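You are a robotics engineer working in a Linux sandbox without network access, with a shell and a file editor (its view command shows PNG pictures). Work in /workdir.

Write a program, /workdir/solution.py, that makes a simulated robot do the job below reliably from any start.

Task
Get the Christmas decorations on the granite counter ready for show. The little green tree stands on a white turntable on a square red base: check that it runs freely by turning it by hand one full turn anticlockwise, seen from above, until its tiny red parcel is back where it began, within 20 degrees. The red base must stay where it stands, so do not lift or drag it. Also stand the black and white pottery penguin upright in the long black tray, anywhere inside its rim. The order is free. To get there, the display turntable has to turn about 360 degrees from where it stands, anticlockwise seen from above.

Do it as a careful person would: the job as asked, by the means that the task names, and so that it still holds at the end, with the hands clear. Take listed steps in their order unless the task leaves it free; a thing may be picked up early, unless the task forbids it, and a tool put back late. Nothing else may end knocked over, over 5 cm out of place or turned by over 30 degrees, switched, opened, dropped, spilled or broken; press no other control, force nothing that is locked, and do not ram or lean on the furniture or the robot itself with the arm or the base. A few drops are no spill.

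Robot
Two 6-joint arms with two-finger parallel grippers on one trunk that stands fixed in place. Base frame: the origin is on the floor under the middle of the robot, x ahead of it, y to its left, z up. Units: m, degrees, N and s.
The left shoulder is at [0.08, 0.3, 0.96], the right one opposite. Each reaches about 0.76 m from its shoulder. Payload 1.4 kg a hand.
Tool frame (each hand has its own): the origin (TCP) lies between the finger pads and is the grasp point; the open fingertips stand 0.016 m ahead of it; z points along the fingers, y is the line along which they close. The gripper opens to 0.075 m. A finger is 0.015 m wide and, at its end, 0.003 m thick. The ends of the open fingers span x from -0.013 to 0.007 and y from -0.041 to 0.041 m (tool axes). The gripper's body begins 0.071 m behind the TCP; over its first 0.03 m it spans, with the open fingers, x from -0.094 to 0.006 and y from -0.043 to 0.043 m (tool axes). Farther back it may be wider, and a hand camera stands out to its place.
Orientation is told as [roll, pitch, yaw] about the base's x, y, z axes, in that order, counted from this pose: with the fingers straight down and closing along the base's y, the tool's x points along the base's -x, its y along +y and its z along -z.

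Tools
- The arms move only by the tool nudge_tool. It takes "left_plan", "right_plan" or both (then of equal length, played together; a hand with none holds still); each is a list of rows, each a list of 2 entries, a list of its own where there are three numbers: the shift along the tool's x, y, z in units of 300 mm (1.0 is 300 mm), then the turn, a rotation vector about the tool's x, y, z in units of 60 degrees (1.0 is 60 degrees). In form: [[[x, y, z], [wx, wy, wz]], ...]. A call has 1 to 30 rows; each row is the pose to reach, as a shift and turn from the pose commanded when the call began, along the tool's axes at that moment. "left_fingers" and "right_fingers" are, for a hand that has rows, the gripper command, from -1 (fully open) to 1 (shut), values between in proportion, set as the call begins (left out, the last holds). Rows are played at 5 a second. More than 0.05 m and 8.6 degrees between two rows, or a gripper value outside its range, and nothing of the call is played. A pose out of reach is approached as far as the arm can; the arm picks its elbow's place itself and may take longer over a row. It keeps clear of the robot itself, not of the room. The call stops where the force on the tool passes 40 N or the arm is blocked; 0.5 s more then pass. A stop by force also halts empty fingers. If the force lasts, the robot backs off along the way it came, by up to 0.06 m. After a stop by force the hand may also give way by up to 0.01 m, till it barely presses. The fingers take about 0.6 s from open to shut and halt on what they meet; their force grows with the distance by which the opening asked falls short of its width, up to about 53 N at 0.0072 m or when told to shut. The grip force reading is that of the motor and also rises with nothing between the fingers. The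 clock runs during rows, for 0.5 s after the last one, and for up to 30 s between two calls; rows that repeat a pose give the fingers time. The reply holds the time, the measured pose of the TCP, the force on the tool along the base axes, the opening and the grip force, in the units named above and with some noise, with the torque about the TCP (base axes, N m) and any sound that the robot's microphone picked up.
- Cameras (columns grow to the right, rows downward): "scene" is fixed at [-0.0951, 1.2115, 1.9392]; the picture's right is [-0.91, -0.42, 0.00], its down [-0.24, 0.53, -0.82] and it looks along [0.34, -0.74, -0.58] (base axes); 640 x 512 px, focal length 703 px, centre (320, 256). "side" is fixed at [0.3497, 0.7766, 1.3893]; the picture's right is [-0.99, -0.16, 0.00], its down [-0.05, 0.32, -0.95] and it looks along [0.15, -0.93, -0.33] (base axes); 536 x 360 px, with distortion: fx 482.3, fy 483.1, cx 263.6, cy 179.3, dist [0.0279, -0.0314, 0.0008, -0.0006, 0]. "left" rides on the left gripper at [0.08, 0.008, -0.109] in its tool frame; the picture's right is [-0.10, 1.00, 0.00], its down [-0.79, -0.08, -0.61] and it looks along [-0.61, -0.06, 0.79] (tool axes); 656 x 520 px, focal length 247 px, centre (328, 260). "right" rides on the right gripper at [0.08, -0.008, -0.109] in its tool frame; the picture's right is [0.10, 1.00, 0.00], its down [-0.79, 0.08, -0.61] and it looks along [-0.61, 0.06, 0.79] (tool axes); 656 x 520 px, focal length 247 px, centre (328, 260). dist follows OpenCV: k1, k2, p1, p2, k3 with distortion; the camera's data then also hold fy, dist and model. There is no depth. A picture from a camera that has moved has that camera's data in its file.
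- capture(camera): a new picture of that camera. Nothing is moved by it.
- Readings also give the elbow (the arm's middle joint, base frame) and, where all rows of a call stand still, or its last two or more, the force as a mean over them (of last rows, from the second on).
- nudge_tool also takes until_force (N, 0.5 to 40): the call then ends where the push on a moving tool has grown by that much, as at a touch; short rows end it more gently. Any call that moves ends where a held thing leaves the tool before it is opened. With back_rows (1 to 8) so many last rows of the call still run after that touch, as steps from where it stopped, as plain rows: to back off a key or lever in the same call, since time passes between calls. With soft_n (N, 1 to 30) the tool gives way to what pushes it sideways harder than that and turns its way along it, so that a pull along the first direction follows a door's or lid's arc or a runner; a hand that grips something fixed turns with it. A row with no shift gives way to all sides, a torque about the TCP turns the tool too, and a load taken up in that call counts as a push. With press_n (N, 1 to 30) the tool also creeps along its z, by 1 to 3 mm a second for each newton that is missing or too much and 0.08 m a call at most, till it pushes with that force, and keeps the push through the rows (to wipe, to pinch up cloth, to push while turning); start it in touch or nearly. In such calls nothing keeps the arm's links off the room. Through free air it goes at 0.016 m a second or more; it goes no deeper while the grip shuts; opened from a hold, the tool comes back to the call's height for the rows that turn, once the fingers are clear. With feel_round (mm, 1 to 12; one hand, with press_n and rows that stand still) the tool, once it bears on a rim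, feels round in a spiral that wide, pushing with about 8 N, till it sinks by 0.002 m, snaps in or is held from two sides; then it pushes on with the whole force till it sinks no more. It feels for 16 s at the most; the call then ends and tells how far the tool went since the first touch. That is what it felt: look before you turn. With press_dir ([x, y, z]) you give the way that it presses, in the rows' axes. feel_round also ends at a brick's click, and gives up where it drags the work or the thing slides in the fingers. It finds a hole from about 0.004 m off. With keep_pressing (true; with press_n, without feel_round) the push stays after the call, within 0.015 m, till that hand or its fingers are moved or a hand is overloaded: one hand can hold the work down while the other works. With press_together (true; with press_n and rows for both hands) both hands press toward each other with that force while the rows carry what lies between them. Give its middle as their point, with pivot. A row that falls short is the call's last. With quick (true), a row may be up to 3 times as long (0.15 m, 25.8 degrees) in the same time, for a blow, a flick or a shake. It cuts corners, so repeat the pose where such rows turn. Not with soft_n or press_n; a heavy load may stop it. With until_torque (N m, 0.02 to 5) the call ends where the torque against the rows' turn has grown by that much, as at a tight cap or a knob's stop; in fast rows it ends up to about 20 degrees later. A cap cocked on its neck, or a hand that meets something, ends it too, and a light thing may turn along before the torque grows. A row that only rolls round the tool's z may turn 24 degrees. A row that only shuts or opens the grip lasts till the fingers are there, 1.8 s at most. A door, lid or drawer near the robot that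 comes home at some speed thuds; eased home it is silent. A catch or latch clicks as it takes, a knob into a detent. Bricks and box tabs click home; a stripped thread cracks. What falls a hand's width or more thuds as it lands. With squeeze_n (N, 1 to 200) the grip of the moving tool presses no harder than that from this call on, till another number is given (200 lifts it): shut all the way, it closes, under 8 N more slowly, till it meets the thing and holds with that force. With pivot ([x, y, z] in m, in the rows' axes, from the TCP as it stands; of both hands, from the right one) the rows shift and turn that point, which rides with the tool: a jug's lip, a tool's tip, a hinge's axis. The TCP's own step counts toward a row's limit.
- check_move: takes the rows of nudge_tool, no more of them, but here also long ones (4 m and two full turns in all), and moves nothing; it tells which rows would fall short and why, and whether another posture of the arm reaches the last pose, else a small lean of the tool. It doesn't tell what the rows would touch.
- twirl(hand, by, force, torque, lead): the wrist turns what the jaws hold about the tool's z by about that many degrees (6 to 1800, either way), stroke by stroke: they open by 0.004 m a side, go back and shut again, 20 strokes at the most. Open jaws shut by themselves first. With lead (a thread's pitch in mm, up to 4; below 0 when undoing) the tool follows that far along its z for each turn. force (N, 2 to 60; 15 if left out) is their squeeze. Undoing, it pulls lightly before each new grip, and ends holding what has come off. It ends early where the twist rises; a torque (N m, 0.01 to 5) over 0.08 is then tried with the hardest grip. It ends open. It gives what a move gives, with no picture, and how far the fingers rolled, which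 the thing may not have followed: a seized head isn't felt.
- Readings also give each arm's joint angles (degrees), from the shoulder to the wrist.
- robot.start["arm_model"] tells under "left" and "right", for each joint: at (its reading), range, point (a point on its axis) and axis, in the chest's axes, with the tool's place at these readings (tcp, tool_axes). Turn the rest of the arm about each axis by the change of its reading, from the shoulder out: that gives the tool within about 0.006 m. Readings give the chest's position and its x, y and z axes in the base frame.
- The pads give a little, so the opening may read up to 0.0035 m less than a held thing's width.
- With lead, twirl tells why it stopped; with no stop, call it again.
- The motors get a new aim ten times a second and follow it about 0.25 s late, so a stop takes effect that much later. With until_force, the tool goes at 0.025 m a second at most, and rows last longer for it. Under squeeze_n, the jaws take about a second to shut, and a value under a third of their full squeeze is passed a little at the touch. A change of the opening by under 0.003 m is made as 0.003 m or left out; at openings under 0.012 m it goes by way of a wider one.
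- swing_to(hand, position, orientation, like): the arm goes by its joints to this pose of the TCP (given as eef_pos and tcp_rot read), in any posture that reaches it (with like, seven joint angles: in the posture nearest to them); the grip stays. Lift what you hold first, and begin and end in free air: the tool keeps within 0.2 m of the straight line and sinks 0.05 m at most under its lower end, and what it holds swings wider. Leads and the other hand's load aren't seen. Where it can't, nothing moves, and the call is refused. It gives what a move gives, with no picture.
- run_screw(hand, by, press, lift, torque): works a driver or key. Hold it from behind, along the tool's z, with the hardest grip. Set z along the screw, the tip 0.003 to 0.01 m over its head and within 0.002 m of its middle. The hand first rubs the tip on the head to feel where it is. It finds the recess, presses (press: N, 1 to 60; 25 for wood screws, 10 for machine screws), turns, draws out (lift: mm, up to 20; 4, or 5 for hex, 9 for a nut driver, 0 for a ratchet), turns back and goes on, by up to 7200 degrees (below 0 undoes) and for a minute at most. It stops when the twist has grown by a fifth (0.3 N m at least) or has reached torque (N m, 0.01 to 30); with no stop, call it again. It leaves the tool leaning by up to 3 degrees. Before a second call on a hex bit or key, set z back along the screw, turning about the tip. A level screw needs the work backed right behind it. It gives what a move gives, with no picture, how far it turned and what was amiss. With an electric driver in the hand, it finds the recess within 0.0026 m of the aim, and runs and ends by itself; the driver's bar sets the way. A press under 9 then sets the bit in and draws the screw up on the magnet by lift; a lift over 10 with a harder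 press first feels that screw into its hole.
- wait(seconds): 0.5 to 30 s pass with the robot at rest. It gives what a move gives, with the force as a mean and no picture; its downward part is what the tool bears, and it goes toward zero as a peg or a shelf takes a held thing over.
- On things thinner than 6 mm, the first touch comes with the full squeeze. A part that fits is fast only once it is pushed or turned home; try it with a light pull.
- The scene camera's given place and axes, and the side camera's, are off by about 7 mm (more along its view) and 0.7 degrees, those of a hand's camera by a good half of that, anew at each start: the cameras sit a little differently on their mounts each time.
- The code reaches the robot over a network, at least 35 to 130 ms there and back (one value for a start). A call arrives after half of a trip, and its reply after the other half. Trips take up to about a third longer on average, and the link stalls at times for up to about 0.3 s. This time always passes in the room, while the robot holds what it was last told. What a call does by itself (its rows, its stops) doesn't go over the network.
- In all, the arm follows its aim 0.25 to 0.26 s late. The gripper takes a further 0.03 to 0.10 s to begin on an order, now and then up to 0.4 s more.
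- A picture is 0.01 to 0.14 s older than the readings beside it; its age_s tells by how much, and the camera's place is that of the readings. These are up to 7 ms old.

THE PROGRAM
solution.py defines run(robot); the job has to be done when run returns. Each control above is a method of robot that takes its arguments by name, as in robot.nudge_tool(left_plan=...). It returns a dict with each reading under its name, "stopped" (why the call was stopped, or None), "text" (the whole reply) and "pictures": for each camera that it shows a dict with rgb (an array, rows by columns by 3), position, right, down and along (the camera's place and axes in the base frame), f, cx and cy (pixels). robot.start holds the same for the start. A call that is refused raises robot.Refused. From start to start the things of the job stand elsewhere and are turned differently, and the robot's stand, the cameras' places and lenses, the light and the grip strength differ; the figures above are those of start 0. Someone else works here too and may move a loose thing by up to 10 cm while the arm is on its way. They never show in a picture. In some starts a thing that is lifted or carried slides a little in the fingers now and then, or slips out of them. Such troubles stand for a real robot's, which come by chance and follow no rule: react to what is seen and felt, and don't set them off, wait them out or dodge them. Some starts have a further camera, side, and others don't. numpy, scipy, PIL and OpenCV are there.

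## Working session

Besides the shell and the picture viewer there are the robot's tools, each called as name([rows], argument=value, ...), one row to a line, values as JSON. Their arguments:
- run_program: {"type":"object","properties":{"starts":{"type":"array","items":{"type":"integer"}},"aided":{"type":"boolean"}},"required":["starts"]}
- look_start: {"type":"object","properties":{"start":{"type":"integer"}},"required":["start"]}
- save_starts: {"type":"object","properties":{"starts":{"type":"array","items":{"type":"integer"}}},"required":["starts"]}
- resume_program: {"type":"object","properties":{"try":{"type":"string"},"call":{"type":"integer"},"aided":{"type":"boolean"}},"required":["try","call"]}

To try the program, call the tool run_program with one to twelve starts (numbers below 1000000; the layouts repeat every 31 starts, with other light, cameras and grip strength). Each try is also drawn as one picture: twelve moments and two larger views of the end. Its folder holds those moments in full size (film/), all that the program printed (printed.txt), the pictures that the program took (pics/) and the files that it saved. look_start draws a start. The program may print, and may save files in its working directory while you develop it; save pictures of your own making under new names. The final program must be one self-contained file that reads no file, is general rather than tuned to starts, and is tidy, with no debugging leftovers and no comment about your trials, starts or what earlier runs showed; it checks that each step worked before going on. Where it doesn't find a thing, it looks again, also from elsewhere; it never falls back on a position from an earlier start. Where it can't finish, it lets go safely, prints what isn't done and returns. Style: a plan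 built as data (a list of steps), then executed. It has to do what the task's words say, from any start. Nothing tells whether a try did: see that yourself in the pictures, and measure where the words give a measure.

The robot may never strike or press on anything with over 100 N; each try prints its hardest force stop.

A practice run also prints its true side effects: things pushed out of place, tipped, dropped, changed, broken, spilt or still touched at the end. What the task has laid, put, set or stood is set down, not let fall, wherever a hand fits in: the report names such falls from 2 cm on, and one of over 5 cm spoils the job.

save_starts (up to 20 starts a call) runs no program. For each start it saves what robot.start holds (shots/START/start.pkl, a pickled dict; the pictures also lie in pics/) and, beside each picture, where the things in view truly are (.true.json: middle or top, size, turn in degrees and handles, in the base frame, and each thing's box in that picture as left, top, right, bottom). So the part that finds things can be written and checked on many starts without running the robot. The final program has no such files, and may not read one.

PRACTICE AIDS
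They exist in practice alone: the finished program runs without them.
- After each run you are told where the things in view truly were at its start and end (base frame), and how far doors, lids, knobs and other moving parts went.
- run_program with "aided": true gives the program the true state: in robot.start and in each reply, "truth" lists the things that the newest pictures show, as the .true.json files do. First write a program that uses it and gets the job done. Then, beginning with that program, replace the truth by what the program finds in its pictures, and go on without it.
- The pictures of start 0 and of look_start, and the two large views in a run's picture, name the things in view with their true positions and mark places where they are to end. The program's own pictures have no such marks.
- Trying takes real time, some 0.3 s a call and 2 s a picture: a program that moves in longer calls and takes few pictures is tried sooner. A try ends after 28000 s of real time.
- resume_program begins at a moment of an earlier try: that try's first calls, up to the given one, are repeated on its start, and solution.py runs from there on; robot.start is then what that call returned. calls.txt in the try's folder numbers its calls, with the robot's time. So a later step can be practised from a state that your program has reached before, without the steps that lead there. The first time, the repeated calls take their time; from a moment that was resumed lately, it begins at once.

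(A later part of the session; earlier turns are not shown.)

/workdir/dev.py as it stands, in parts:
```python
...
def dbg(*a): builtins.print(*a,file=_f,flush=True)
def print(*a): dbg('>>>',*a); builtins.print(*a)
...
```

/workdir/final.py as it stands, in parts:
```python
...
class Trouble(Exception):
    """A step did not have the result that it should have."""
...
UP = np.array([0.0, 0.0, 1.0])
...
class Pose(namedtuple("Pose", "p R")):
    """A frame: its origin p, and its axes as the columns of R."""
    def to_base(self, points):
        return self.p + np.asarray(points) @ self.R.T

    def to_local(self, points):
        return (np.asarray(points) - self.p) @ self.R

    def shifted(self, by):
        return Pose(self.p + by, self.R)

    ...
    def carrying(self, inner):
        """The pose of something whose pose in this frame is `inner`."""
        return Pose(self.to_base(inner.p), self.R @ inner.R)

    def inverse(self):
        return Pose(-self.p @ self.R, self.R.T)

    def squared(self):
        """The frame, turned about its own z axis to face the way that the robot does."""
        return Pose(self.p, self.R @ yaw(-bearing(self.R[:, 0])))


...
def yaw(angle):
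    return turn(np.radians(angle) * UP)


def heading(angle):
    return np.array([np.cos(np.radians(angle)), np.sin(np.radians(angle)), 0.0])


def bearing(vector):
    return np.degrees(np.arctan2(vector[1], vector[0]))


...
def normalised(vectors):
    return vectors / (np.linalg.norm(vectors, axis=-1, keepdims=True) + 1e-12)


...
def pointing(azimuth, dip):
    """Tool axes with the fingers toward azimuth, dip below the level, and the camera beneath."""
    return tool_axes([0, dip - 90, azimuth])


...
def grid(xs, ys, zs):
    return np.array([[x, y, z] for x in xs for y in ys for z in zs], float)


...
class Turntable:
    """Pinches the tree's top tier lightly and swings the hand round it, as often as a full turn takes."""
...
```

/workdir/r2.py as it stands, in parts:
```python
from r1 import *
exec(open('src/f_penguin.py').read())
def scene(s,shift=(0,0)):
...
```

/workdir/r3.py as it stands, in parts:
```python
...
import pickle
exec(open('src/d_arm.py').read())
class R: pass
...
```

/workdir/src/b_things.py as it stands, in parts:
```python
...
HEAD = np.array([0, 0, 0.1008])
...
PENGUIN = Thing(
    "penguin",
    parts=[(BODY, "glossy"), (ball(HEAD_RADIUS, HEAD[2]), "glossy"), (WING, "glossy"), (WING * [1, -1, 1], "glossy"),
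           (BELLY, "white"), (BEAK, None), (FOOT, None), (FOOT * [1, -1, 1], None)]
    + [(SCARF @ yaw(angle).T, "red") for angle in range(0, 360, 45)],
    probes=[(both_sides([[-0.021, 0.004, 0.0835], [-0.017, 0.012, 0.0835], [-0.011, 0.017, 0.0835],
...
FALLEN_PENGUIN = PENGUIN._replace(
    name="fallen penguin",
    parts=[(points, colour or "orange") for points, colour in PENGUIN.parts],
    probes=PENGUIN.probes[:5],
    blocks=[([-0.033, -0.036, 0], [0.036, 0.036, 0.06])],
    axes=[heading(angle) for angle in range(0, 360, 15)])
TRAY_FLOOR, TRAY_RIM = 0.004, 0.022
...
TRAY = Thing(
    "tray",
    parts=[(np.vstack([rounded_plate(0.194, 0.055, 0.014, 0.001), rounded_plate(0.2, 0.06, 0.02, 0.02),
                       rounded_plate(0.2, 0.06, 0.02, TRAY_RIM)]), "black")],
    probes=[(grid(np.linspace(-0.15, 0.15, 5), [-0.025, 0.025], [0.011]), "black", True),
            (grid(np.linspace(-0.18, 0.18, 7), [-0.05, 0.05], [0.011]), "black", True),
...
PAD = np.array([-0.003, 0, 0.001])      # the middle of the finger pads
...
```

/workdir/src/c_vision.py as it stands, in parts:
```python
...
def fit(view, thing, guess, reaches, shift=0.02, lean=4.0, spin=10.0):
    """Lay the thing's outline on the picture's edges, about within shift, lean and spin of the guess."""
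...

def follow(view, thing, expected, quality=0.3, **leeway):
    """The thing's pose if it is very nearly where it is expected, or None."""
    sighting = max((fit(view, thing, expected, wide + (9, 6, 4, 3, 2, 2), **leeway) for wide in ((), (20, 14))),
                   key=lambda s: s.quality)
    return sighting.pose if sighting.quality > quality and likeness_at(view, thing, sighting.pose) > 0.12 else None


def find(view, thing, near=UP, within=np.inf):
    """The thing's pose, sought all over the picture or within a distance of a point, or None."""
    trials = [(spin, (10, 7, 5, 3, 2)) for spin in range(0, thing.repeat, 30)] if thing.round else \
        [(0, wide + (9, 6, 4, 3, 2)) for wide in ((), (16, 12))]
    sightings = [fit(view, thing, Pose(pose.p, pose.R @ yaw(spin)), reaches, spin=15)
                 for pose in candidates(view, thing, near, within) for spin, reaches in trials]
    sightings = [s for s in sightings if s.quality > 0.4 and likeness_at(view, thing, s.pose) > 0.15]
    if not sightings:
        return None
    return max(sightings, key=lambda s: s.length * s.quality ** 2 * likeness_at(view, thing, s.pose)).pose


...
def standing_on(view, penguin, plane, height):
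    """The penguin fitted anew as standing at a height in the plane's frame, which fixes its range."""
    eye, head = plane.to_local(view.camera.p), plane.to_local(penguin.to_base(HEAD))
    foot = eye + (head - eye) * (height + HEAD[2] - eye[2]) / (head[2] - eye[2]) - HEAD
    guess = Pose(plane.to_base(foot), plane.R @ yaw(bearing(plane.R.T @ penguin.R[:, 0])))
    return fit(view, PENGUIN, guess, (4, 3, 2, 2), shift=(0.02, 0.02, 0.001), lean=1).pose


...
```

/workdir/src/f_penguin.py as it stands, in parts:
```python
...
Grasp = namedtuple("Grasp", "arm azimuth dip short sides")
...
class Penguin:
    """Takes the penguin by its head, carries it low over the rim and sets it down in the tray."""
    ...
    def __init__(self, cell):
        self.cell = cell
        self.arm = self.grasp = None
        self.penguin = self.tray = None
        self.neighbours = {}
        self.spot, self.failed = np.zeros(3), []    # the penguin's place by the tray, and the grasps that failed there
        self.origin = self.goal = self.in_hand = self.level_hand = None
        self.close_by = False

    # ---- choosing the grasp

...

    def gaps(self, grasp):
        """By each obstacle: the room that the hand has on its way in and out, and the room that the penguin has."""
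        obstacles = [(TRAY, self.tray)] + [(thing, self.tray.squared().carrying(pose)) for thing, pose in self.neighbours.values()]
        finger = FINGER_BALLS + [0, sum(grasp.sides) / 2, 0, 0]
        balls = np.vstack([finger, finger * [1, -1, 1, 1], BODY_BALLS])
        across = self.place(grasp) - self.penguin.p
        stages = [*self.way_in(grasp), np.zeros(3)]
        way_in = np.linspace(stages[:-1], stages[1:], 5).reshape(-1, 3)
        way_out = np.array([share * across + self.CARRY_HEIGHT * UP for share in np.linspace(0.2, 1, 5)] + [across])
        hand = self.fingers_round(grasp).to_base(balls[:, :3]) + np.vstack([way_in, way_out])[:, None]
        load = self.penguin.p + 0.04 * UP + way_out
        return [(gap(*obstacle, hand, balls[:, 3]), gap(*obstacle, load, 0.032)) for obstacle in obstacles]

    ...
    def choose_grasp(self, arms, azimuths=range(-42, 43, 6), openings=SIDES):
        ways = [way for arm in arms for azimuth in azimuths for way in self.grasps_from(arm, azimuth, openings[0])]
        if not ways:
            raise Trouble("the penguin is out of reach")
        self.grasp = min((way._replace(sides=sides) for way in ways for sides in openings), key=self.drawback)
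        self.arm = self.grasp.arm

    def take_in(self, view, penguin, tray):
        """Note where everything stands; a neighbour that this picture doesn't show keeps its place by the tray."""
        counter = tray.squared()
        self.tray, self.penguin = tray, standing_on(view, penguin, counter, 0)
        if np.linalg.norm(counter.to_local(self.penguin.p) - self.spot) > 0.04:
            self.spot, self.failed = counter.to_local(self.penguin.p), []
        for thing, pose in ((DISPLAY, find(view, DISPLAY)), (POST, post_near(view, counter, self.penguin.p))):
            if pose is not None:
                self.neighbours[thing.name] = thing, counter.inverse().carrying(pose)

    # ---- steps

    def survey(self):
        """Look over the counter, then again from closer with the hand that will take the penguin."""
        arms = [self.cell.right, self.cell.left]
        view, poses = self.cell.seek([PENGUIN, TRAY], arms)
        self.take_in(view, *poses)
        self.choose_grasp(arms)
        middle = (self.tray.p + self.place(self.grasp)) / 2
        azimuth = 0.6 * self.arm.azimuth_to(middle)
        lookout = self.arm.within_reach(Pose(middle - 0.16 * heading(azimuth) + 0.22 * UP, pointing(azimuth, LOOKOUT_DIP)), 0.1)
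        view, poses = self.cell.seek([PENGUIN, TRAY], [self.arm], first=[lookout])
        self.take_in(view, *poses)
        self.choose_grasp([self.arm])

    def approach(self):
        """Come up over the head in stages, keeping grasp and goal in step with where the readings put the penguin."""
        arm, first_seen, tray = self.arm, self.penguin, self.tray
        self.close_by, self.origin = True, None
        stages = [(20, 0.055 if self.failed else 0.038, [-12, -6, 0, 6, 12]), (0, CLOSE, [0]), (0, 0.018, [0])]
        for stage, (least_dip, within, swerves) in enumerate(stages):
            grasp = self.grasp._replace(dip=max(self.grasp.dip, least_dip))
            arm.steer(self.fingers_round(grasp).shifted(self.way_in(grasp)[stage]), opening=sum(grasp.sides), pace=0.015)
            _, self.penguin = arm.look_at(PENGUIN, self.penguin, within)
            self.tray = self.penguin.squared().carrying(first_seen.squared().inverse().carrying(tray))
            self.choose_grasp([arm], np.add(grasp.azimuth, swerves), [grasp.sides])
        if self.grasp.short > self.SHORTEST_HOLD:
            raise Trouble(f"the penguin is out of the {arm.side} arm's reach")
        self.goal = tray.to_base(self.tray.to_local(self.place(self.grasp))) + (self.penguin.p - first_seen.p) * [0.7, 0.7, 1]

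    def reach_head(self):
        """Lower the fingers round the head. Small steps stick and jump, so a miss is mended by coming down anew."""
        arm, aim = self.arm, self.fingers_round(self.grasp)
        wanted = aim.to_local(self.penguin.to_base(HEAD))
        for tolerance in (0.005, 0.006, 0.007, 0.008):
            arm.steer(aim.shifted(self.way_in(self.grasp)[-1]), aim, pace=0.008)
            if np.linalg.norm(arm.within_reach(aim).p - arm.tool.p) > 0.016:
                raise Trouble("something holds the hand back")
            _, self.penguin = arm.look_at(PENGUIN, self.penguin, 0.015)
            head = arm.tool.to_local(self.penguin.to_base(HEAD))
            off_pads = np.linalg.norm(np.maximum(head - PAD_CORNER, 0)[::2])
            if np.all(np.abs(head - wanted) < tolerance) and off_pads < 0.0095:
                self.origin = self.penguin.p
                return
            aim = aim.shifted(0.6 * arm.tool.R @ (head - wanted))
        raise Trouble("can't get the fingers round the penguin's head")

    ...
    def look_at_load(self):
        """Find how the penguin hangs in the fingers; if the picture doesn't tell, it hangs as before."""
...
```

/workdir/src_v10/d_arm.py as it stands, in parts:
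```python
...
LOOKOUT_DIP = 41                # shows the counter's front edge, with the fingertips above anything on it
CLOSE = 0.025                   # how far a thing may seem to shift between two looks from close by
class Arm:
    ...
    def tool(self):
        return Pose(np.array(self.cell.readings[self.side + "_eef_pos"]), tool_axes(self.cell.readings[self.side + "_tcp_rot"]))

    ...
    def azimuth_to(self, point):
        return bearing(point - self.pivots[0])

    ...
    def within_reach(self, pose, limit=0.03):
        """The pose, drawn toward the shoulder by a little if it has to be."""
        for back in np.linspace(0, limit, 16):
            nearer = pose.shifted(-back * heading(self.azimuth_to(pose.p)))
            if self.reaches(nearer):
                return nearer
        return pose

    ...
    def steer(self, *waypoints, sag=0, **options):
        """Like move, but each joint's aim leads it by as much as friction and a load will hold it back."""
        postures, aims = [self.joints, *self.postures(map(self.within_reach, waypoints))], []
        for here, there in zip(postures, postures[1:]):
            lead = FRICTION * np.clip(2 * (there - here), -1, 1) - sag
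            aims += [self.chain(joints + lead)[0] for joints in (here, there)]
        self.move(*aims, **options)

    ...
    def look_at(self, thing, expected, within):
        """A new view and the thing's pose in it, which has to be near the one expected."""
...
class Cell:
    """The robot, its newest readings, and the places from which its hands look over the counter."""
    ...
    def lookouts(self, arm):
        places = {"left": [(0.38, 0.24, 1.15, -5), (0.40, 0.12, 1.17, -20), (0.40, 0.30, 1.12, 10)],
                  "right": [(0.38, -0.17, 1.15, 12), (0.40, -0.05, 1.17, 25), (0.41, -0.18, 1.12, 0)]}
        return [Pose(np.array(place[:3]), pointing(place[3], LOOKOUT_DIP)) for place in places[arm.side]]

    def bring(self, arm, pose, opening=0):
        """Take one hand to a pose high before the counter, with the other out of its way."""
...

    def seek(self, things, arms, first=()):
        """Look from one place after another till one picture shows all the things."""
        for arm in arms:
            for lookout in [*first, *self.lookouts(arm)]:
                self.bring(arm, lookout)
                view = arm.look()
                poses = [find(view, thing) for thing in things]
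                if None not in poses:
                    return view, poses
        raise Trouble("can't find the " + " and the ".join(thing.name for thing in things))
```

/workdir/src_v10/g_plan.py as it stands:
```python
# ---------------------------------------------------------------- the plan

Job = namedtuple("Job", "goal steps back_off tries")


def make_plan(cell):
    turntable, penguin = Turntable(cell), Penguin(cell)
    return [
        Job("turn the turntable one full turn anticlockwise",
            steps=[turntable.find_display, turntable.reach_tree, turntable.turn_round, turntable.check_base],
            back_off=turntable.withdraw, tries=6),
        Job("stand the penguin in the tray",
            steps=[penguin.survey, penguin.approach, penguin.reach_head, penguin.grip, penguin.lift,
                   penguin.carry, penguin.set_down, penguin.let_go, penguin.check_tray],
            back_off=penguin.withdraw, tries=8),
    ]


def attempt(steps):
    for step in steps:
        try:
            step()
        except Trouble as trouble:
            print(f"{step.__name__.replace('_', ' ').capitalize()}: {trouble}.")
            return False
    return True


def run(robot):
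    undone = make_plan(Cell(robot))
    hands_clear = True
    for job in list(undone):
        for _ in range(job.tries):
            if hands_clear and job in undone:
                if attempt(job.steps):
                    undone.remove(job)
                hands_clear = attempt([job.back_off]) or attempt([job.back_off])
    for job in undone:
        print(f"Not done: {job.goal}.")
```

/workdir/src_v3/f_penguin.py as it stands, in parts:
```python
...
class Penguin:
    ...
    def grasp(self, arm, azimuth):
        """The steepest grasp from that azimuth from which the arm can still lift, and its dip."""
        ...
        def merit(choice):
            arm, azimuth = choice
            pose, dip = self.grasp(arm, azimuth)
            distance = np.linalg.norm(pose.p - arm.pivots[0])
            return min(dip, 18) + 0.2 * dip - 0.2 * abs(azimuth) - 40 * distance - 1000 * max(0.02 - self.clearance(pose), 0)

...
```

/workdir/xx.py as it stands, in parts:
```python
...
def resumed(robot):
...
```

View /tmp/m.png

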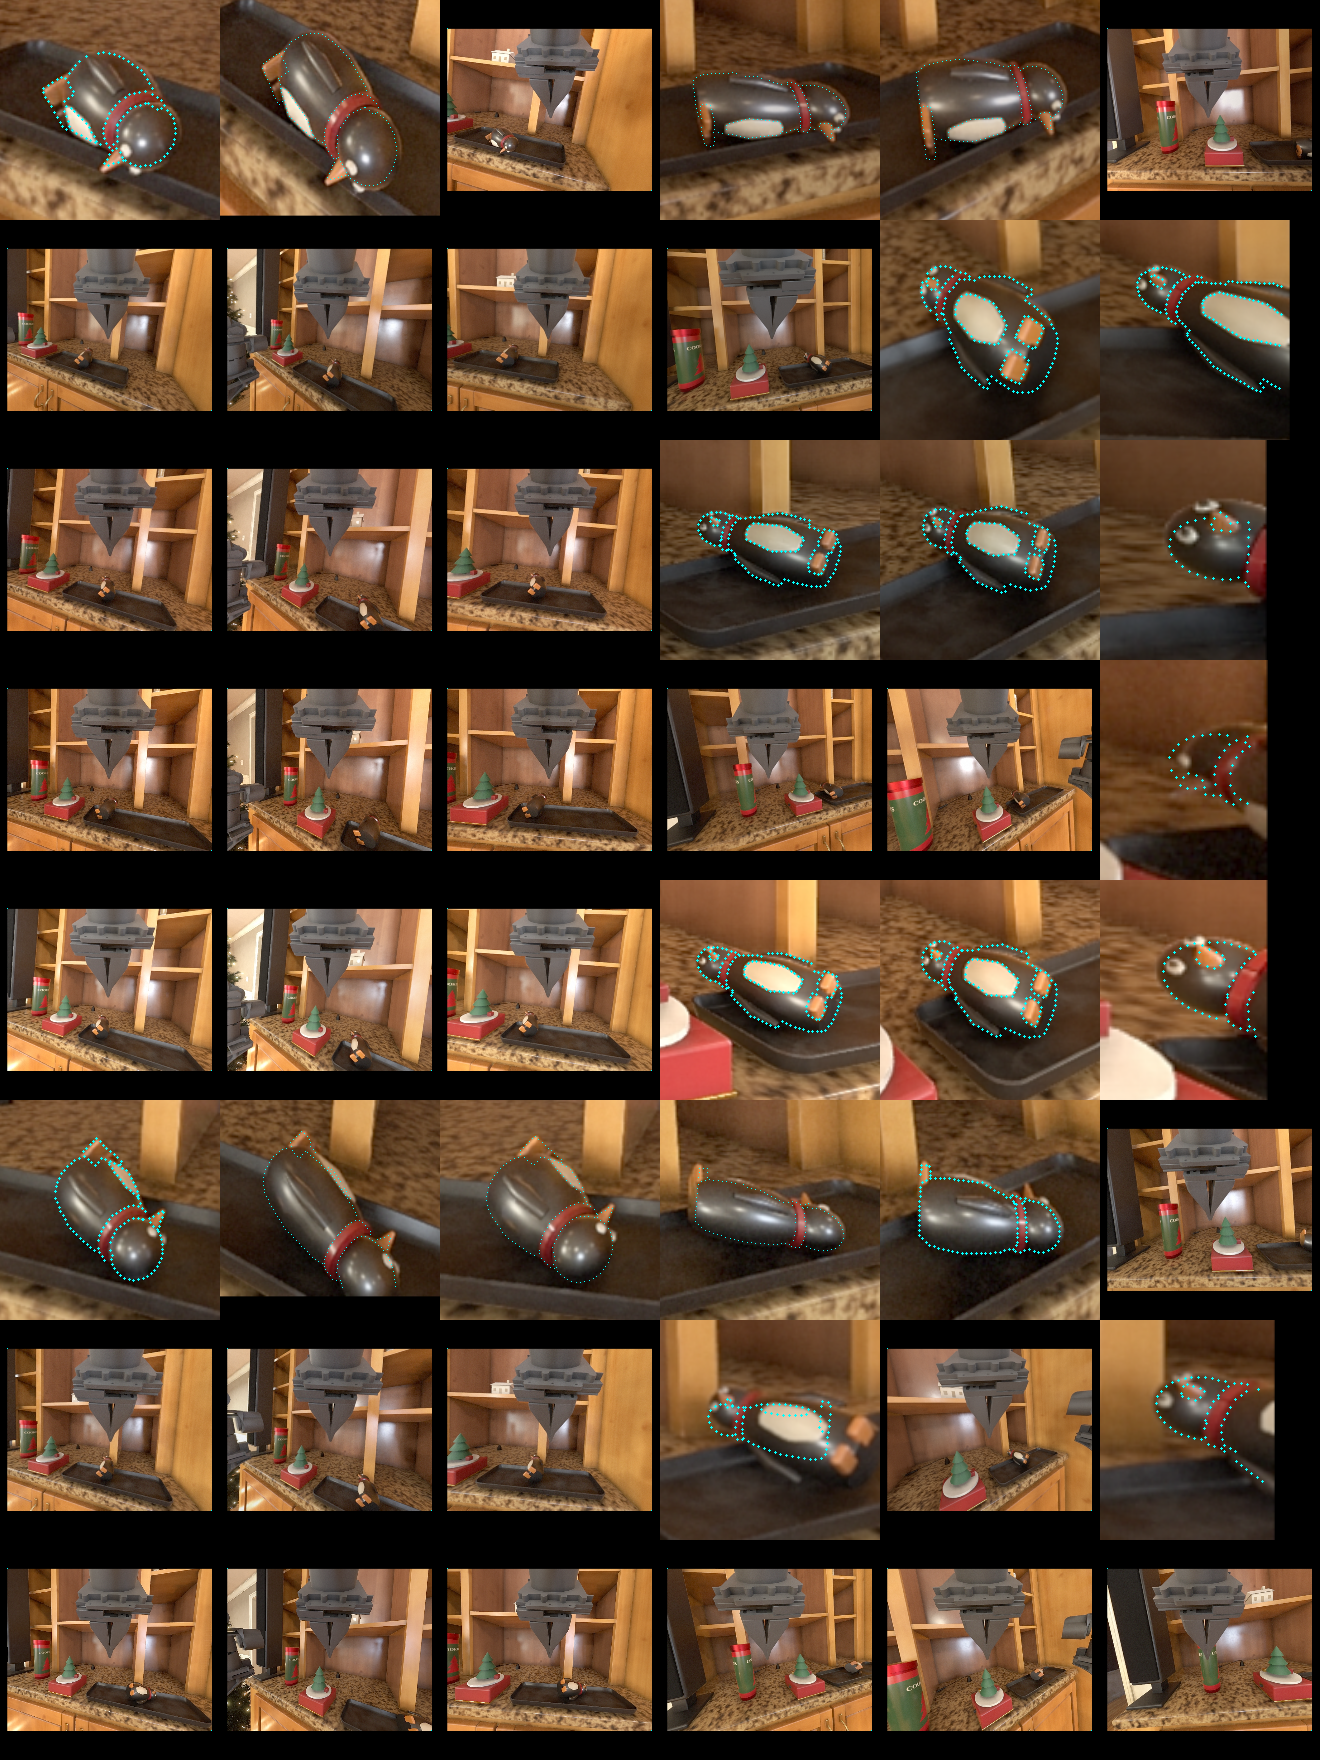

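```bash
cd /workdir; python - <<'E'
p='src/f_penguin.py'; s=open(p).read()
def rep(a,b,n=1):
    global s
    assert s.count(a)>=1,a
    s=s.replace(a,b)
rep('''        self.close_by = False

    # ---- choosing''','''        self.close_by = self.missing = False

    # ---- choosing''')
rep('''    def gaps(self, grasp):
        """By each obstacle: the room that the hand has on its way in and out, and the room that the penguin has."""
        obstacles = [(TRAY, self.tray)] + [(thing, self.tray.squared().carrying(pose)) for thing, pose in self.neighbours.values()]
''','''    def way_out(self, grasp):
        across = self.place(grasp) - self.penguin.p
        return np.array([share * across + self.CARRY_HEIGHT * UP for share in np.linspace(0.2, 1, 5)] + [across])

    def obstacles(self):
        return [(TRAY, self.tray)] + [(thing, self.tray.squared().carrying(pose)) for thing, pose in self.neighbours.values()]

    def gaps(self, grasp):
        """By each obstacle: the room that the hand has on its way in and out, and the room that the penguin has."""
''')
rep('''        across = self.place(grasp) - self.penguin.p
        stages = [*self.way_in(grasp), np.zeros(3)]
        way_in = np.linspace(stages[:-1], stages[1:], 5).reshape(-1, 3)
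        way_out = np.array([share * across + self.CARRY_HEIGHT * UP for share in np.linspace(0.2, 1, 5)] + [across])
''','''        stages = [*self.way_in(grasp), np.zeros(3)]
        way_in, way_out = np.linspace(stages[:-1], stages[1:], 5).reshape(-1, 3), self.way_out(grasp)
''')
rep("for obstacle in obstacles]","for obstacle in self.obstacles()]")
rep('''        self.tray, self.penguin = tray, standing_on(view, penguin, counter, 0)
''','''        self.tray, self.penguin = tray, penguin
''')
rep('''    # ---- steps

    def survey(self):
        """Look over the counter, then again from closer with the hand that will take the penguin."""
        arms = [self.cell.right, self.cell.left]
        view, poses = self.cell.seek([PENGUIN, TRAY], arms)
        self.take_in(view, *poses)
        self.choose_grasp(arms)
        middle = (self.tray.p + self.place(self.grasp)) / 2
        azimuth = 0.6 * self.arm.azimuth_to(middle)
        lookout = self.arm.within_reach(Pose(middle - 0.16 * heading(azimuth) + 0.22 * UP, pointing(azimuth, LOOKOUT_DIP)), 0.1)
        view, poses = self.cell.seek([PENGUIN, TRAY], [self.arm], first=[lookout])
        self.take_in(view, *poses)
        self.choose_grasp([self.arm])
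''','''    def near_lookout(self):
        middle = (self.tray.p + self.place(self.grasp)) / 2
        azimuth = 0.6 * self.arm.azimuth_to(middle)
        return self.arm.within_reach(Pose(middle - 0.16 * heading(azimuth) + 0.22 * UP, pointing(azimuth, LOOKOUT_DIP)), 0.1)

    def look_over(self, arms, first=()):
        view, (penguin, tray) = self.cell.seek([PENGUIN, TRAY], arms, first)
        self.missing = False
        self.take_in(view, standing_on(view, penguin, tray.squared(), 0), tray)
        self.choose_grasp(arms)

    def look(self, within):
        _, self.penguin = self.arm.look_at(PENGUIN, self.penguin, within)

    # ---- steps

    def survey(self):
        """Look over the counter, then again from closer with the hand that will take the penguin."""
        self.missing = True
        self.look_over([self.cell.right, self.cell.left])
        self.look_over([self.arm], first=[self.near_lookout()])
''')
rep("            _, self.penguin = arm.look_at(PENGUIN, self.penguin, within)\n","            self.look(within)\n")
rep("            _, self.penguin = arm.look_at(PENGUIN, self.penguin, 0.015)\n","            self.look(within=0.015)\n")
s=s.rstrip('\n')+'''


class FallenPenguin(Penguin):
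    """Takes a penguin that has toppled by its head, so lightly that it swings upright as it rises."""

    SIDES = [(side, side) for side in (Penguin.WIDE, 0.032, 0.027)]
    DIPS = [72, 65, 58, 52, 47, 43, 39, 35]
    SHORTS = [0.012, 0.006, 0]
    SQUEEZE = 12

    def __init__(self, cell):
        super().__init__(cell)
        self.axis = None

    def fingers_round(self, grasp):
        """The hand is rolled so that its fingers close across the penguin's axis."""
        _, aside, ahead = pointing(grasp.azimuth, grasp.dip).T
        across = normalised(np.cross(self.axis, ahead))
        across *= np.sign(across @ aside)
        R = np.column_stack([np.cross(across, ahead), across, ahead])
        return Pose(self.penguin.to_base(HEAD) - R @ (PAD + [0, 0, grasp.short]), R)

    def way_in(self, grasp):
        return np.outer([-0.11, -0.07, -0.04], pointing(grasp.azimuth, grasp.dip)[:, 2])

    def place(self, grasp):
        return self.tray.to_base([np.clip(self.tray.to_local(self.penguin.to_base(HEAD / 2))[0], -0.11, 0.11), 0, TRAY_FLOOR])

    def way_out(self, grasp):
        return np.array([HEAD])

    def obstacles(self):
        return super().obstacles() + [(FALLEN_PENGUIN, self.penguin)]

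    def grasps_from(self, arm, azimuth, sides):
        return filter(self.in_reach, (Grasp(arm, azimuth, dip, short, sides) for dip in self.DIPS for short in self.SHORTS))

    def take_in(self, view, penguin, tray):
        super().take_in(view, penguin, tray)
        self.axis = penguin.R[:, 2]

    def look(self, within):
        """The tray is kept in step with where the readings put the penguin."""
        before, self.penguin = self.penguin, track(self.arm.look(), FALLEN_PENGUIN, self.penguin, within)
        self.tray = self.tray.shifted(self.penguin.to_base(HEAD) - before.to_base(HEAD))

    # ---- steps

    def survey(self):
        """Its scarf shows only from the side, so the best of all the views is taken."""
        arms, sightings = [self.cell.right, self.cell.left], []
        for view in self.cell.views(arms):
            tray = find(view, TRAY)
            penguin = tray and find(view, FALLEN_PENGUIN, tray.p, 0.18)
            if penguin:
                sightings.append((merit(fit(view, FALLEN_PENGUIN, penguin, (2,))), view, penguin, tray))
        if not sightings:
            raise Trouble("can't find the penguin lying by the tray either")
        self.take_in(*max(sightings, key=lambda sighting: sighting[0])[1:])
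        self.choose_grasp(arms)
        view, (tray,) = self.cell.seek([TRAY], [self.arm], first=[self.near_lookout()])
        expected = tray.squared().carrying(self.tray.squared().inverse().carrying(self.penguin))
        self.take_in(view, track(view, FALLEN_PENGUIN, expected, CLOSE), tray)
        self.choose_grasp([self.arm])

    def approach(self):
        self.close_by, self.origin = True, None
        for stage, within in zip(self.way_in(self.grasp), (0.04, CLOSE, CLOSE)):
            self.arm.steer(self.fingers_round(self.grasp).shifted(stage), opening=sum(self.grasp.sides), pace=0.015)
            self.look(within)

    def lift(self):
        """Raise the head over the tray, and rock the hand so that the penguin is left hanging straight."""
        arm, head = self.arm, self.in_hand.to_base(HEAD)
        self.origin = self.goal = self.place(self.grasp)
        self.grasp = self.grasp._replace(azimuth=0.6 * arm.azimuth_to(self.goal))
        above = self.goal + HEAD + self.CARRY_HEIGHT * UP
        for dip in (36, -2, 17):
            self.level_hand = pointing(self.grasp.azimuth, dip)
            arm.steer(Pose(above - self.level_hand @ head, self.level_hand), sag=self.SAG, pace=0.012)
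        hanging = self.level_hand.T @ yaw(self.grasp.azimuth + 90 - bearing(self.in_hand.R[1]))
        self.in_hand = Pose(head - hanging @ HEAD, hanging)
        self.look_at_load()


'''
open(p,'w').write(s)

p='src/d_arm.py'; s=open(p).read()
rep('''    def seek(self, things, arms, first=()):
        """Look from one place after another till one picture shows all the things."""
        for arm in arms:
            for lookout in [*first, *self.lookouts(arm)]:
                self.bring(arm, lookout)
                view = arm.look()
                poses = [find(view, thing) for thing in things]
                if None not in poses:
                    return view, poses
''','''    def views(self, arms, first=()):
        for arm in arms:
            for lookout in [*first, *self.lookouts(arm)]:
                self.bring(arm, lookout)
                yield arm.look()

    def seek(self, things, arms, first=()):
        """Look from one place after another till one picture shows all the things."""
        for view in self.views(arms, first):
            poses = [find(view, thing) for thing in things]
            if None not in poses:
                return view, poses
''')
open(p,'w').write(s)

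p='src/c_vision.py'; s=open(p).read()
rep('''def follow(view''','''def merit(sighting):
    return sighting.length * sighting.quality ** 2


def track(view, thing, expected, within):
    """The pose of a thing that is turned as expected but may seem shifted, going by its outline alone."""
    shifts = grid(*[np.linspace(-0.6, 0.6, 3) * within] * 3)
    best = max((fit(view, thing, expected.shifted(shift), (14, 9, 6, 4, 3, 2, 2), lean=2, spin=4) for shift in shifts), key=merit)
    if best.quality < 0.45:
        raise Trouble(f"the {thing.name} is no longer where it was")
    return best.pose


def follow(view''')
rep("key=lambda s: s.length * s.quality ** 2 * likeness_at","key=lambda s: merit(s) * likeness_at")
open(p,'w').write(s)

open('src/g_plan.py','w').write('''# ---------------------------------------------------------------- the plan

# A job is taken up while its goal is open and `when` holds; `back_off` follows whether or not it worked.
Job = namedtuple("Job", "goal steps back_off when", defaults=[lambda: True])
ROUNDS = 8


def make_plan(cell):
    turntable, penguin, fallen = Turntable(cell), Penguin(cell), FallenPenguin(cell)
    return [
        Job("turn the turntable one full turn anticlockwise",
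            steps=[turntable.find_display, turntable.reach_tree, turntable.turn_round, turntable.check_base],
            back_off=turntable.withdraw),
        Job("stand the penguin in the tray",
            steps=[penguin.survey, penguin.approach, penguin.reach_head, penguin.grip, penguin.lift,
                   penguin.carry, penguin.set_down, penguin.let_go, penguin.check_tray],
            back_off=penguin.withdraw),
        Job("stand the penguin in the tray",
            steps=[fallen.survey, fallen.approach, fallen.reach_head, fallen.grip, fallen.lift,
                   fallen.carry, fallen.set_down, fallen.let_go, fallen.check_tray],
            back_off=fallen.withdraw, when=lambda: penguin.missing),
    ]


def attempt(steps):
    for step in steps:
        try:
            step()
        except Trouble as trouble:
            print(f"{step.__name__.replace('_', ' ').capitalize()}: {trouble}.")
            return False
    return True


def run(robot):
    plan = make_plan(Cell(robot))
    open_goals = {job.goal for job in plan}
    for job in plan * ROUNDS:
        if job.goal in open_goals and job.when():
            if attempt(job.steps):
                open_goals.remove(job.goal)
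            if not (attempt([job.back_off]) or attempt([job.back_off])):
                break
    for goal in sorted(open_goals):
        print(f"Not done: {goal}.")
''')
E
cat >> dev.py <<'E'

_track=track
def track(view,thing,expected,within):
    T=_TRUTH.get('pottery penguin',{})
    try: p=_track(view,thing,expected,within)
    except Trouble: dbg('    track NONE'); raise
    dbg(f"    track c {p.to_base([0,0,.06])} moved {(1000*(p.to_base(HEAD)-expected.to_base(HEAD))).round()} axis {bearing(p.R[:,2]):.0f} tilt {np.degrees(np.arccos(p.R[2,2])):.0f} q {fit(view,thing,p,(2,)).quality:.2f} head in tool {((view.arm.tool.to_local(p.to_base(HEAD)))*1000).round(1)} | true",T.get('centre'),T.get('tilt')); return p
E
cat > x3.py <<'E'


ROUNDS=3
_plan=make_plan
def make_plan(cell): return _plan(cell)[1:]
E
cat > x7.py <<'E'


_plan=make_plan
def make_plan(cell): return _plan(cell)[:1]
E
cat > x16.py <<'E'
def _run(robot):
    cell=resumed(robot); job=make_plan(cell)[2]
    attempt(job.steps); attempt([job.back_off]); dbg('TRUTH',_TRUTH.get('pottery penguin'))
E
cat x12.py x16.py > xx.py; sh mk.sh xx.py; for r in 053_start9 053_start12 053_start3 053_start1 053_start11; do grep "tour" runs/$r/out.txt | head -1 | cut -c1-60; done
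```

```text
(no output)
```

```bash
cd /workdir && ls && cat mk.sh && wc -l src/* && cat src/a_geometry.py src/b_things.py
```

```text
__pycache__
c1.py
c2.py
c3.py
c4.py
c5.py
c6.py
c7.py
c8.py
c9.py
crops.py
dev.py
dims.py
dr.py
ds.py
e1.py
e2.py
e3.py
f1.py
f2.py
final.py
fing.py
fviews.pkl
geo.py
gs.py
j1.py
j2.py
kin.py
lg.sh
m1.py
mk.sh
mont.py
off.py
p1.py
p2.py
p3.pkl
p3.py
p4.py
p5.py
p6.py
pc.py
pd.py
pics
pmodel.pkl
post.py
pviews.pkl
pviews2.pkl
r1.py
r2.py
r3.py
r4.py
r5.py
r6.py
r7.py
resume_from.txt
runs
shots
solution.py
sposes.pkl
src
src_v1
src_v10
src_v2
src_v3
src_v4
src_v5
src_v6
src_v7
src_v8
src_v9
st.py
start0
summ.py
sviews.pkl
t1.py
t2.py
t3.py
t4.py
t5.py
t6.py
t7.py
t8.py
t9.py
td.py
v1.py
v10.py
v11.py
v12.py
v13.py
v14.py
v15.py
v16.py
v2.py
v3.py
v4.py
v5.py
v6.py
v7.py
v8.py
v9.pkl
v9.py
vis.py
w1.py
w2.py
w3.pkl
w3.py
w4.py
x1.py
x10.py
x11.py
x12.py
x13.py
x14.py
x15.py
x16.py
x2.py
x3.py
x5.py
x6.py
x7.py
x8.py
x9.py
xlib.py
xx.py
zoom.py
cd /workdir; cat src/[a-g]_*.py > final.py; cat final.py dev.py $1 > solution.py; python -m py_compile solution.py
  117 src/a_geometry.py
  113 src/b_things.py
  277 src/c_vision.py
  182 src/d_arm.py
  114 src/e_turn.py
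  346 src/f_penguin.py
   45 src/g_plan.py
 1194 total
"""Turn the little tree's turntable once round and stand the penguin in the tray.

The arm's own readings are only good to a few centimetres, so every contact is guided by the
camera on the same hand: the outline of each thing's shape is fitted to its picture.
Lengths are in metres and angles in degrees.
"""
from collections import namedtuple
from itertools import takewhile

import cv2
import numpy as np
from scipy.ndimage import map_coordinates
from scipy.optimize import least_squares
from scipy.spatial.transform import Rotation


class Trouble(Exception):
    """A step did not have the result that it should have."""


# ---------------------------------------------------------------- geometry

UP = np.array([0.0, 0.0, 1.0])
FINGERS_DOWN = np.diag([-1.0, 1.0, -1.0])
PER_DEGREE = 0.005      # the shift that counts as much as a turn by one degree


class Pose(namedtuple("Pose", "p R")):
    """A frame: its origin p, and its axes as the columns of R."""

    def to_base(self, points):
        return self.p + np.asarray(points) @ self.R.T

    def to_local(self, points):
        return (np.asarray(points) - self.p) @ self.R

    def shifted(self, by):
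        return Pose(self.p + by, self.R)

    def toward(self, other, share):
        return Pose(self.p + share * (other.p - self.p), turn(share * turn_between(self.R, other.R)) @ self.R)

    def distance(self, other):
        return max(np.linalg.norm(other.p - self.p), PER_DEGREE * np.degrees(np.linalg.norm(turn_between(self.R, other.R))))

    def carrying(self, inner):
        """The pose of something whose pose in this frame is `inner`."""
        return Pose(self.to_base(inner.p), self.R @ inner.R)

    def inverse(self):
        return Pose(-self.p @ self.R, self.R.T)

    def squared(self):
        """The frame, turned about its own z axis to face the way that the robot does."""
        return Pose(self.p, self.R @ yaw(-bearing(self.R[:, 0])))


def turn(vector):
    return Rotation.from_rotvec(vector).as_matrix()


def turn_between(first, second):
    return Rotation.from_matrix(second @ first.T).as_rotvec()


def yaw(angle):
    return turn(np.radians(angle) * UP)


def heading(angle):
    return np.array([np.cos(np.radians(angle)), np.sin(np.radians(angle)), 0.0])


def bearing(vector):
    return np.degrees(np.arctan2(vector[1], vector[0]))


def wrap(angle):
    return (angle + 180) % 360 - 180


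def normalised(vectors):
    return vectors / (np.linalg.norm(vectors, axis=-1, keepdims=True) + 1e-12)


def tool_axes(angles):
    return Rotation.from_euler("xyz", angles, degrees=True).as_matrix() @ FINGERS_DOWN


def pointing(azimuth, dip):
    """Tool axes with the fingers toward azimuth, dip below the level, and the camera beneath."""
    return tool_axes([0, dip - 90, azimuth])


def lathe(profile, corners=36):
    spokes = np.array([heading(a) for a in np.arange(corners) * 360 / corners])
    return np.vstack([radius * spokes + height * UP for radius, height in profile])


def rounded_plate(half_x, half_y, radius, height):
    corners = lathe([(radius, height)], 16) @ yaw(11.25).T
    return corners + np.sign(corners) * [half_x - radius, half_y - radius, 0]


def ball(radius, height):
    angles = np.radians(np.linspace(-90, 90, 17))
    return lathe(zip(radius * np.cos(angles), height + radius * np.sin(angles)), 24)


def grid(xs, ys, zs):
    return np.array([[x, y, z] for x in xs for y in ys for z in zs], float)


def both_sides(points):
    return np.vstack([points, np.asarray(points) * [1, -1, 1]])


# ---------------------------------------------------------------- what the things look like

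# parts:  convex pieces, each with the colour in which its outline shows; on one axis, later ones hide earlier ones
# probes: points that must (True) or must not (False) have a colour; those of a round thing
#         are given with x along the line of sight
# anchor: a point that has the first probes' colour, and the pixel stride of the search for it
# repeat: the turn about its axis after which the thing's outline is the same again
# blocks: boxes, by two opposite corners, that the hand has to keep out of
# axes:   the directions in which its axis may point
Thing = namedtuple("Thing", "name parts probes anchor stride round repeat blocks axes", defaults=[[UP]])

COUNTER_HEIGHT = 0.934
COUNTER_TOP = grid(np.linspace(0.58, 0.8, 16), np.linspace(-0.3, 0.5, 60), [COUNTER_HEIGHT])

DISC_TOP = 0.0578
DISC = lathe([(0.055, 0.052), (0.055, DISC_TOP)], 48)
CONES = [(0.0328, 0.0696, 0.125), (0.026, 0.0997, 0.1435), (0.0173, 0.1276, 0.160)]  # radius, foot, tip
TREE = [lathe([(radius, foot), (0, tip)], 48) for radius, foot, tip in CONES]
RED_BASE = np.vstack([rounded_plate(0.0594, 0.0594, 0.003, 0.0082), rounded_plate(0.0594, 0.0594, 0.003, 0.047),
                      rounded_plate(0.0585, 0.0585, 0.0021, 0.0491), rounded_plate(0.0565, 0.0565, 0.0005, 0.05)])
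DISPLAY = Thing(
    "tree display",
    parts=[(RED_BASE, "red"), (DISC, "white")] + [(cone, "green") for cone in TREE],
    probes=[(both_sides([[0, 0.021, 0.076], [0, 0.008, 0.085], [0, 0.015, 0.105], [0, 0.008, 0.133]]), "green", True),
            (both_sides([[0, 0.042, 0.085], [0, 0.034, 0.11], [0, 0.023, 0.14], [0, 0.004, 0.175]]), "green", False),
            (grid([-0.058], [-0.04, 0, 0.04], [0.015, 0.035]), "red", True),
            (grid([-0.046], [-0.012, 0, 0.012], [DISC_TOP]), "red", False),
            (grid([-0.046], [-0.012, 0, 0.012], [DISC_TOP]), "green", False)],
    anchor=[0, 0, 0.09], stride=4, round=True, repeat=90,
    blocks=[([-half, -half, 0], [half, half, top]) for half, top in ((0.072, 0.08), (0.042, 0.12), (0.028, 0.17))])

# The parcels' corners, in the turntable's frame with the red one on its x axis.
PARCELS = {"red": grid([0.0315, 0.045], [-0.006, 0.006], [DISC_TOP, 0.0695]),
           "gold": grid([-0.028, -0.018], [0.030, 0.040], [DISC_TOP, 0.0665])}

# The penguin faces along its x axis.
HEAD_RADIUS = 0.0202
HEAD = np.array([0, 0, 0.1008])
BEAK_TIP = np.array([0.033, 0, 0.0995])
BEAK = np.vstack([grid([0.02], [-0.004, 0.004], [0.0955, 0.1035]), BEAK_TIP])
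BODY = lathe([(0.0225, 0), (0.0278, 0.008), (0.0295, 0.02), (0.0303, 0.04), (0.0278, 0.055), (0.0254, 0.068), (0.0189, 0.083)])
BELLY = both_sides([[0.0252, 0.0102, 0.0626], [0.0276, 0.015, 0.0387], [0.0293, 0.0079, 0.0204],
                    [0.0279, 0.003, 0.0656], [0.0338, 0.003, 0.0403], [0.0305, 0.003, 0.0193]])
WING = np.vstack([lathe([(1, 0)], 8) * size + middle for size, middle in (
    ([0.0027, 0.002, 0], [0, 0.0258, 0.0735]), ([0.0033, 0.0013, 0], [0, 0.038, 0.0512]),
    ([0.0027, 0.0029, 0], [0, 0.0365, 0.028]))])
FOOT = grid([0.018, 0.036], [0.004, 0.02], [0, 0.008])
SCARF = lathe([(0.0224, 0.081), (0.0224, 0.0881), (0.017, 0.0881)], 24).reshape(3, 24, 3)[:, :4].reshape(-1, 3)
PENGUIN = Thing(
    "penguin",
    parts=[(BODY, "glossy"), (ball(HEAD_RADIUS, HEAD[2]), "glossy"), (WING, "glossy"), (WING * [1, -1, 1], "glossy"),
           (BELLY, "white"), (BEAK, None), (FOOT, None), (FOOT * [1, -1, 1], None)]
    + [(SCARF @ yaw(angle).T, "red") for angle in range(0, 360, 45)],
    probes=[(both_sides([[-0.021, 0.004, 0.0835], [-0.017, 0.012, 0.0835], [-0.011, 0.017, 0.0835],
                         [-0.006, 0.0195, 0.0845]]), "red", True),
            (both_sides([[0, 0.025, 0.0845], [0, 0.028, 0.0845]]), "red", False),
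            (both_sides([[-0.022, 0.01, 0.071], [-0.016, 0.006, 0.098]]), "red", False),
            (both_sides([[0, 0.012, 0.1], [0, 0.007, 0.112]]), "pied", True),
            (grid([0], [-0.018, 0, 0.018], [0.02, 0.035, 0.05]), "pied", True),
            (both_sides([[0, 0.004, 0.131], [0, 0.021, 0.12], [0, 0.028, 0.1], [0, 0.035, 0.085],
                         [0, 0.046, 0.06], [0, 0.04, 0.015]]), "pied", False)],
    anchor=[-0.021, 0, 0.0835], stride=2, round=True, repeat=360, blocks=[])

# Lying in the black tray it has next to no outline, and is known by its scarf, belly, feet and beak.
FALLEN_PENGUIN = PENGUIN._replace(
    name="fallen penguin",
    parts=[(points, colour or "orange") for points, colour in PENGUIN.parts],
    probes=PENGUIN.probes[:5],
    blocks=[([-0.033, -0.036, 0], [0.036, 0.036, 0.06])],
    axes=[heading(angle) for angle in range(0, 360, 15)])

TRAY_FLOOR, TRAY_RIM = 0.004, 0.022
TRAY_INSIDE = np.array([0.193, 0.053])
TRAY = Thing(
    "tray",
    parts=[(np.vstack([rounded_plate(0.194, 0.055, 0.014, 0.001), rounded_plate(0.2, 0.06, 0.02, 0.02),
                       rounded_plate(0.2, 0.06, 0.02, TRAY_RIM)]), "black")],
    probes=[(grid(np.linspace(-0.15, 0.15, 5), [-0.025, 0.025], [0.011]), "black", True),
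            (grid(np.linspace(-0.18, 0.18, 7), [-0.05, 0.05], [0.011]), "black", True),
            (grid([-0.185, 0.185], [-0.04, 0, 0.04], [0.011]), "black", True),
            (grid(np.linspace(-0.18, 0.18, 9), [-0.09], [0.011]), "black", False),
            (grid(np.linspace(-0.18, 0.18, 9), [0.09], [0.011]), "black", False),
            (grid([-0.23, 0.23], [-0.04, 0, 0.04], [0.011]), "black", False)],
    anchor=[0, 0, 0.011], stride=7, round=False, repeat=180,
    blocks=[([-1, -1, -1], [1, 1, 0]), ([-0.2, -0.06, 0], [0.2, 0.06, TRAY_FLOOR]),
            ([-0.208, -0.068, 0], [0.208, -0.045, TRAY_RIM]), ([-0.208, 0.045, 0], [0.208, 0.068, TRAY_RIM]),
            ([-0.208, -0.068, 0], [-0.185, 0.068, TRAY_RIM]), ([0.185, -0.068, 0], [0.208, 0.068, TRAY_RIM])])

# The front of an upright that divides the shelves behind the tray; its x axis points into them.
POST_SIDE = 0.0235
POST = Thing(
    "shelves' post",
    parts=[(grid([0], [-POST_SIDE, POST_SIDE], [0, 0.32]), "wood")],
    probes=[(grid([0], [-0.016, 0, 0.016], [0.008, 0.02, 0.04, 0.08, 0.14, 0.2]), "wood", True),
            (grid([0], [-0.034], [0.015, 0.05, 0.09, 0.14, 0.2]), "wood", False),
            (grid([0], [0.034], [0.015, 0.05, 0.09, 0.14, 0.2]), "wood", False),
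            (grid([0], [-0.016, 0, 0.016], [-0.008, -0.02]), "wood", False)],
    anchor=[0, 0, 0.04], stride=4, round=False, repeat=360, blocks=[([-0.008, -POST_SIDE, 0], [0.3, POST_SIDE, 0.4])])

# A finger's outline as its hand's camera sees it, in the tool frame with the gripper shut.
FINGER_EDGE = np.array([[-0.0399, 0, -0.0348], [-0.0177, 0, 0.0001], [-0.0049, 0, 0.0144], [0.0053, 0, 0.0142],
                        [0.0069, 0.0021, 0.0133], [0.0084, 0.0061, -0.0159], [0.0089, 0.0202, -0.0508]])
FINGER = np.vstack([FINGER_EDGE, grid([-0.06, 0.011], [0, 0.028], [-0.062])])
GRIPPER_BODY = grid([-0.094, 0.012], [-0.045, 0.045], [-0.058, -0.14])
PAD = np.array([-0.003, 0, 0.001])      # the middle of the finger pads
PAD_CORNER = FINGER_EDGE[3]             # their foremost corner on the camera's side

# The hand as balls, each a middle and a radius: one finger of the shut gripper, then body, wrist and camera.
FINGER_BALLS = np.array([[0, 0, 0.012, 0.004], [0, 0, -0.002, 0.005], [0, 0, -0.016, 0.007],
                         [-0.008, 0, -0.033, 0.013], [-0.015, 0, -0.051, 0.02], [-0.015, 0, -0.062, 0.02]])
BODY_BALLS = np.array([[-0.04, 0, -0.09, 0.048], [-0.03, 0, -0.16, 0.05], [-0.03, 0, -0.23, 0.05], [0.085, 0, -0.115, 0.02]])
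```

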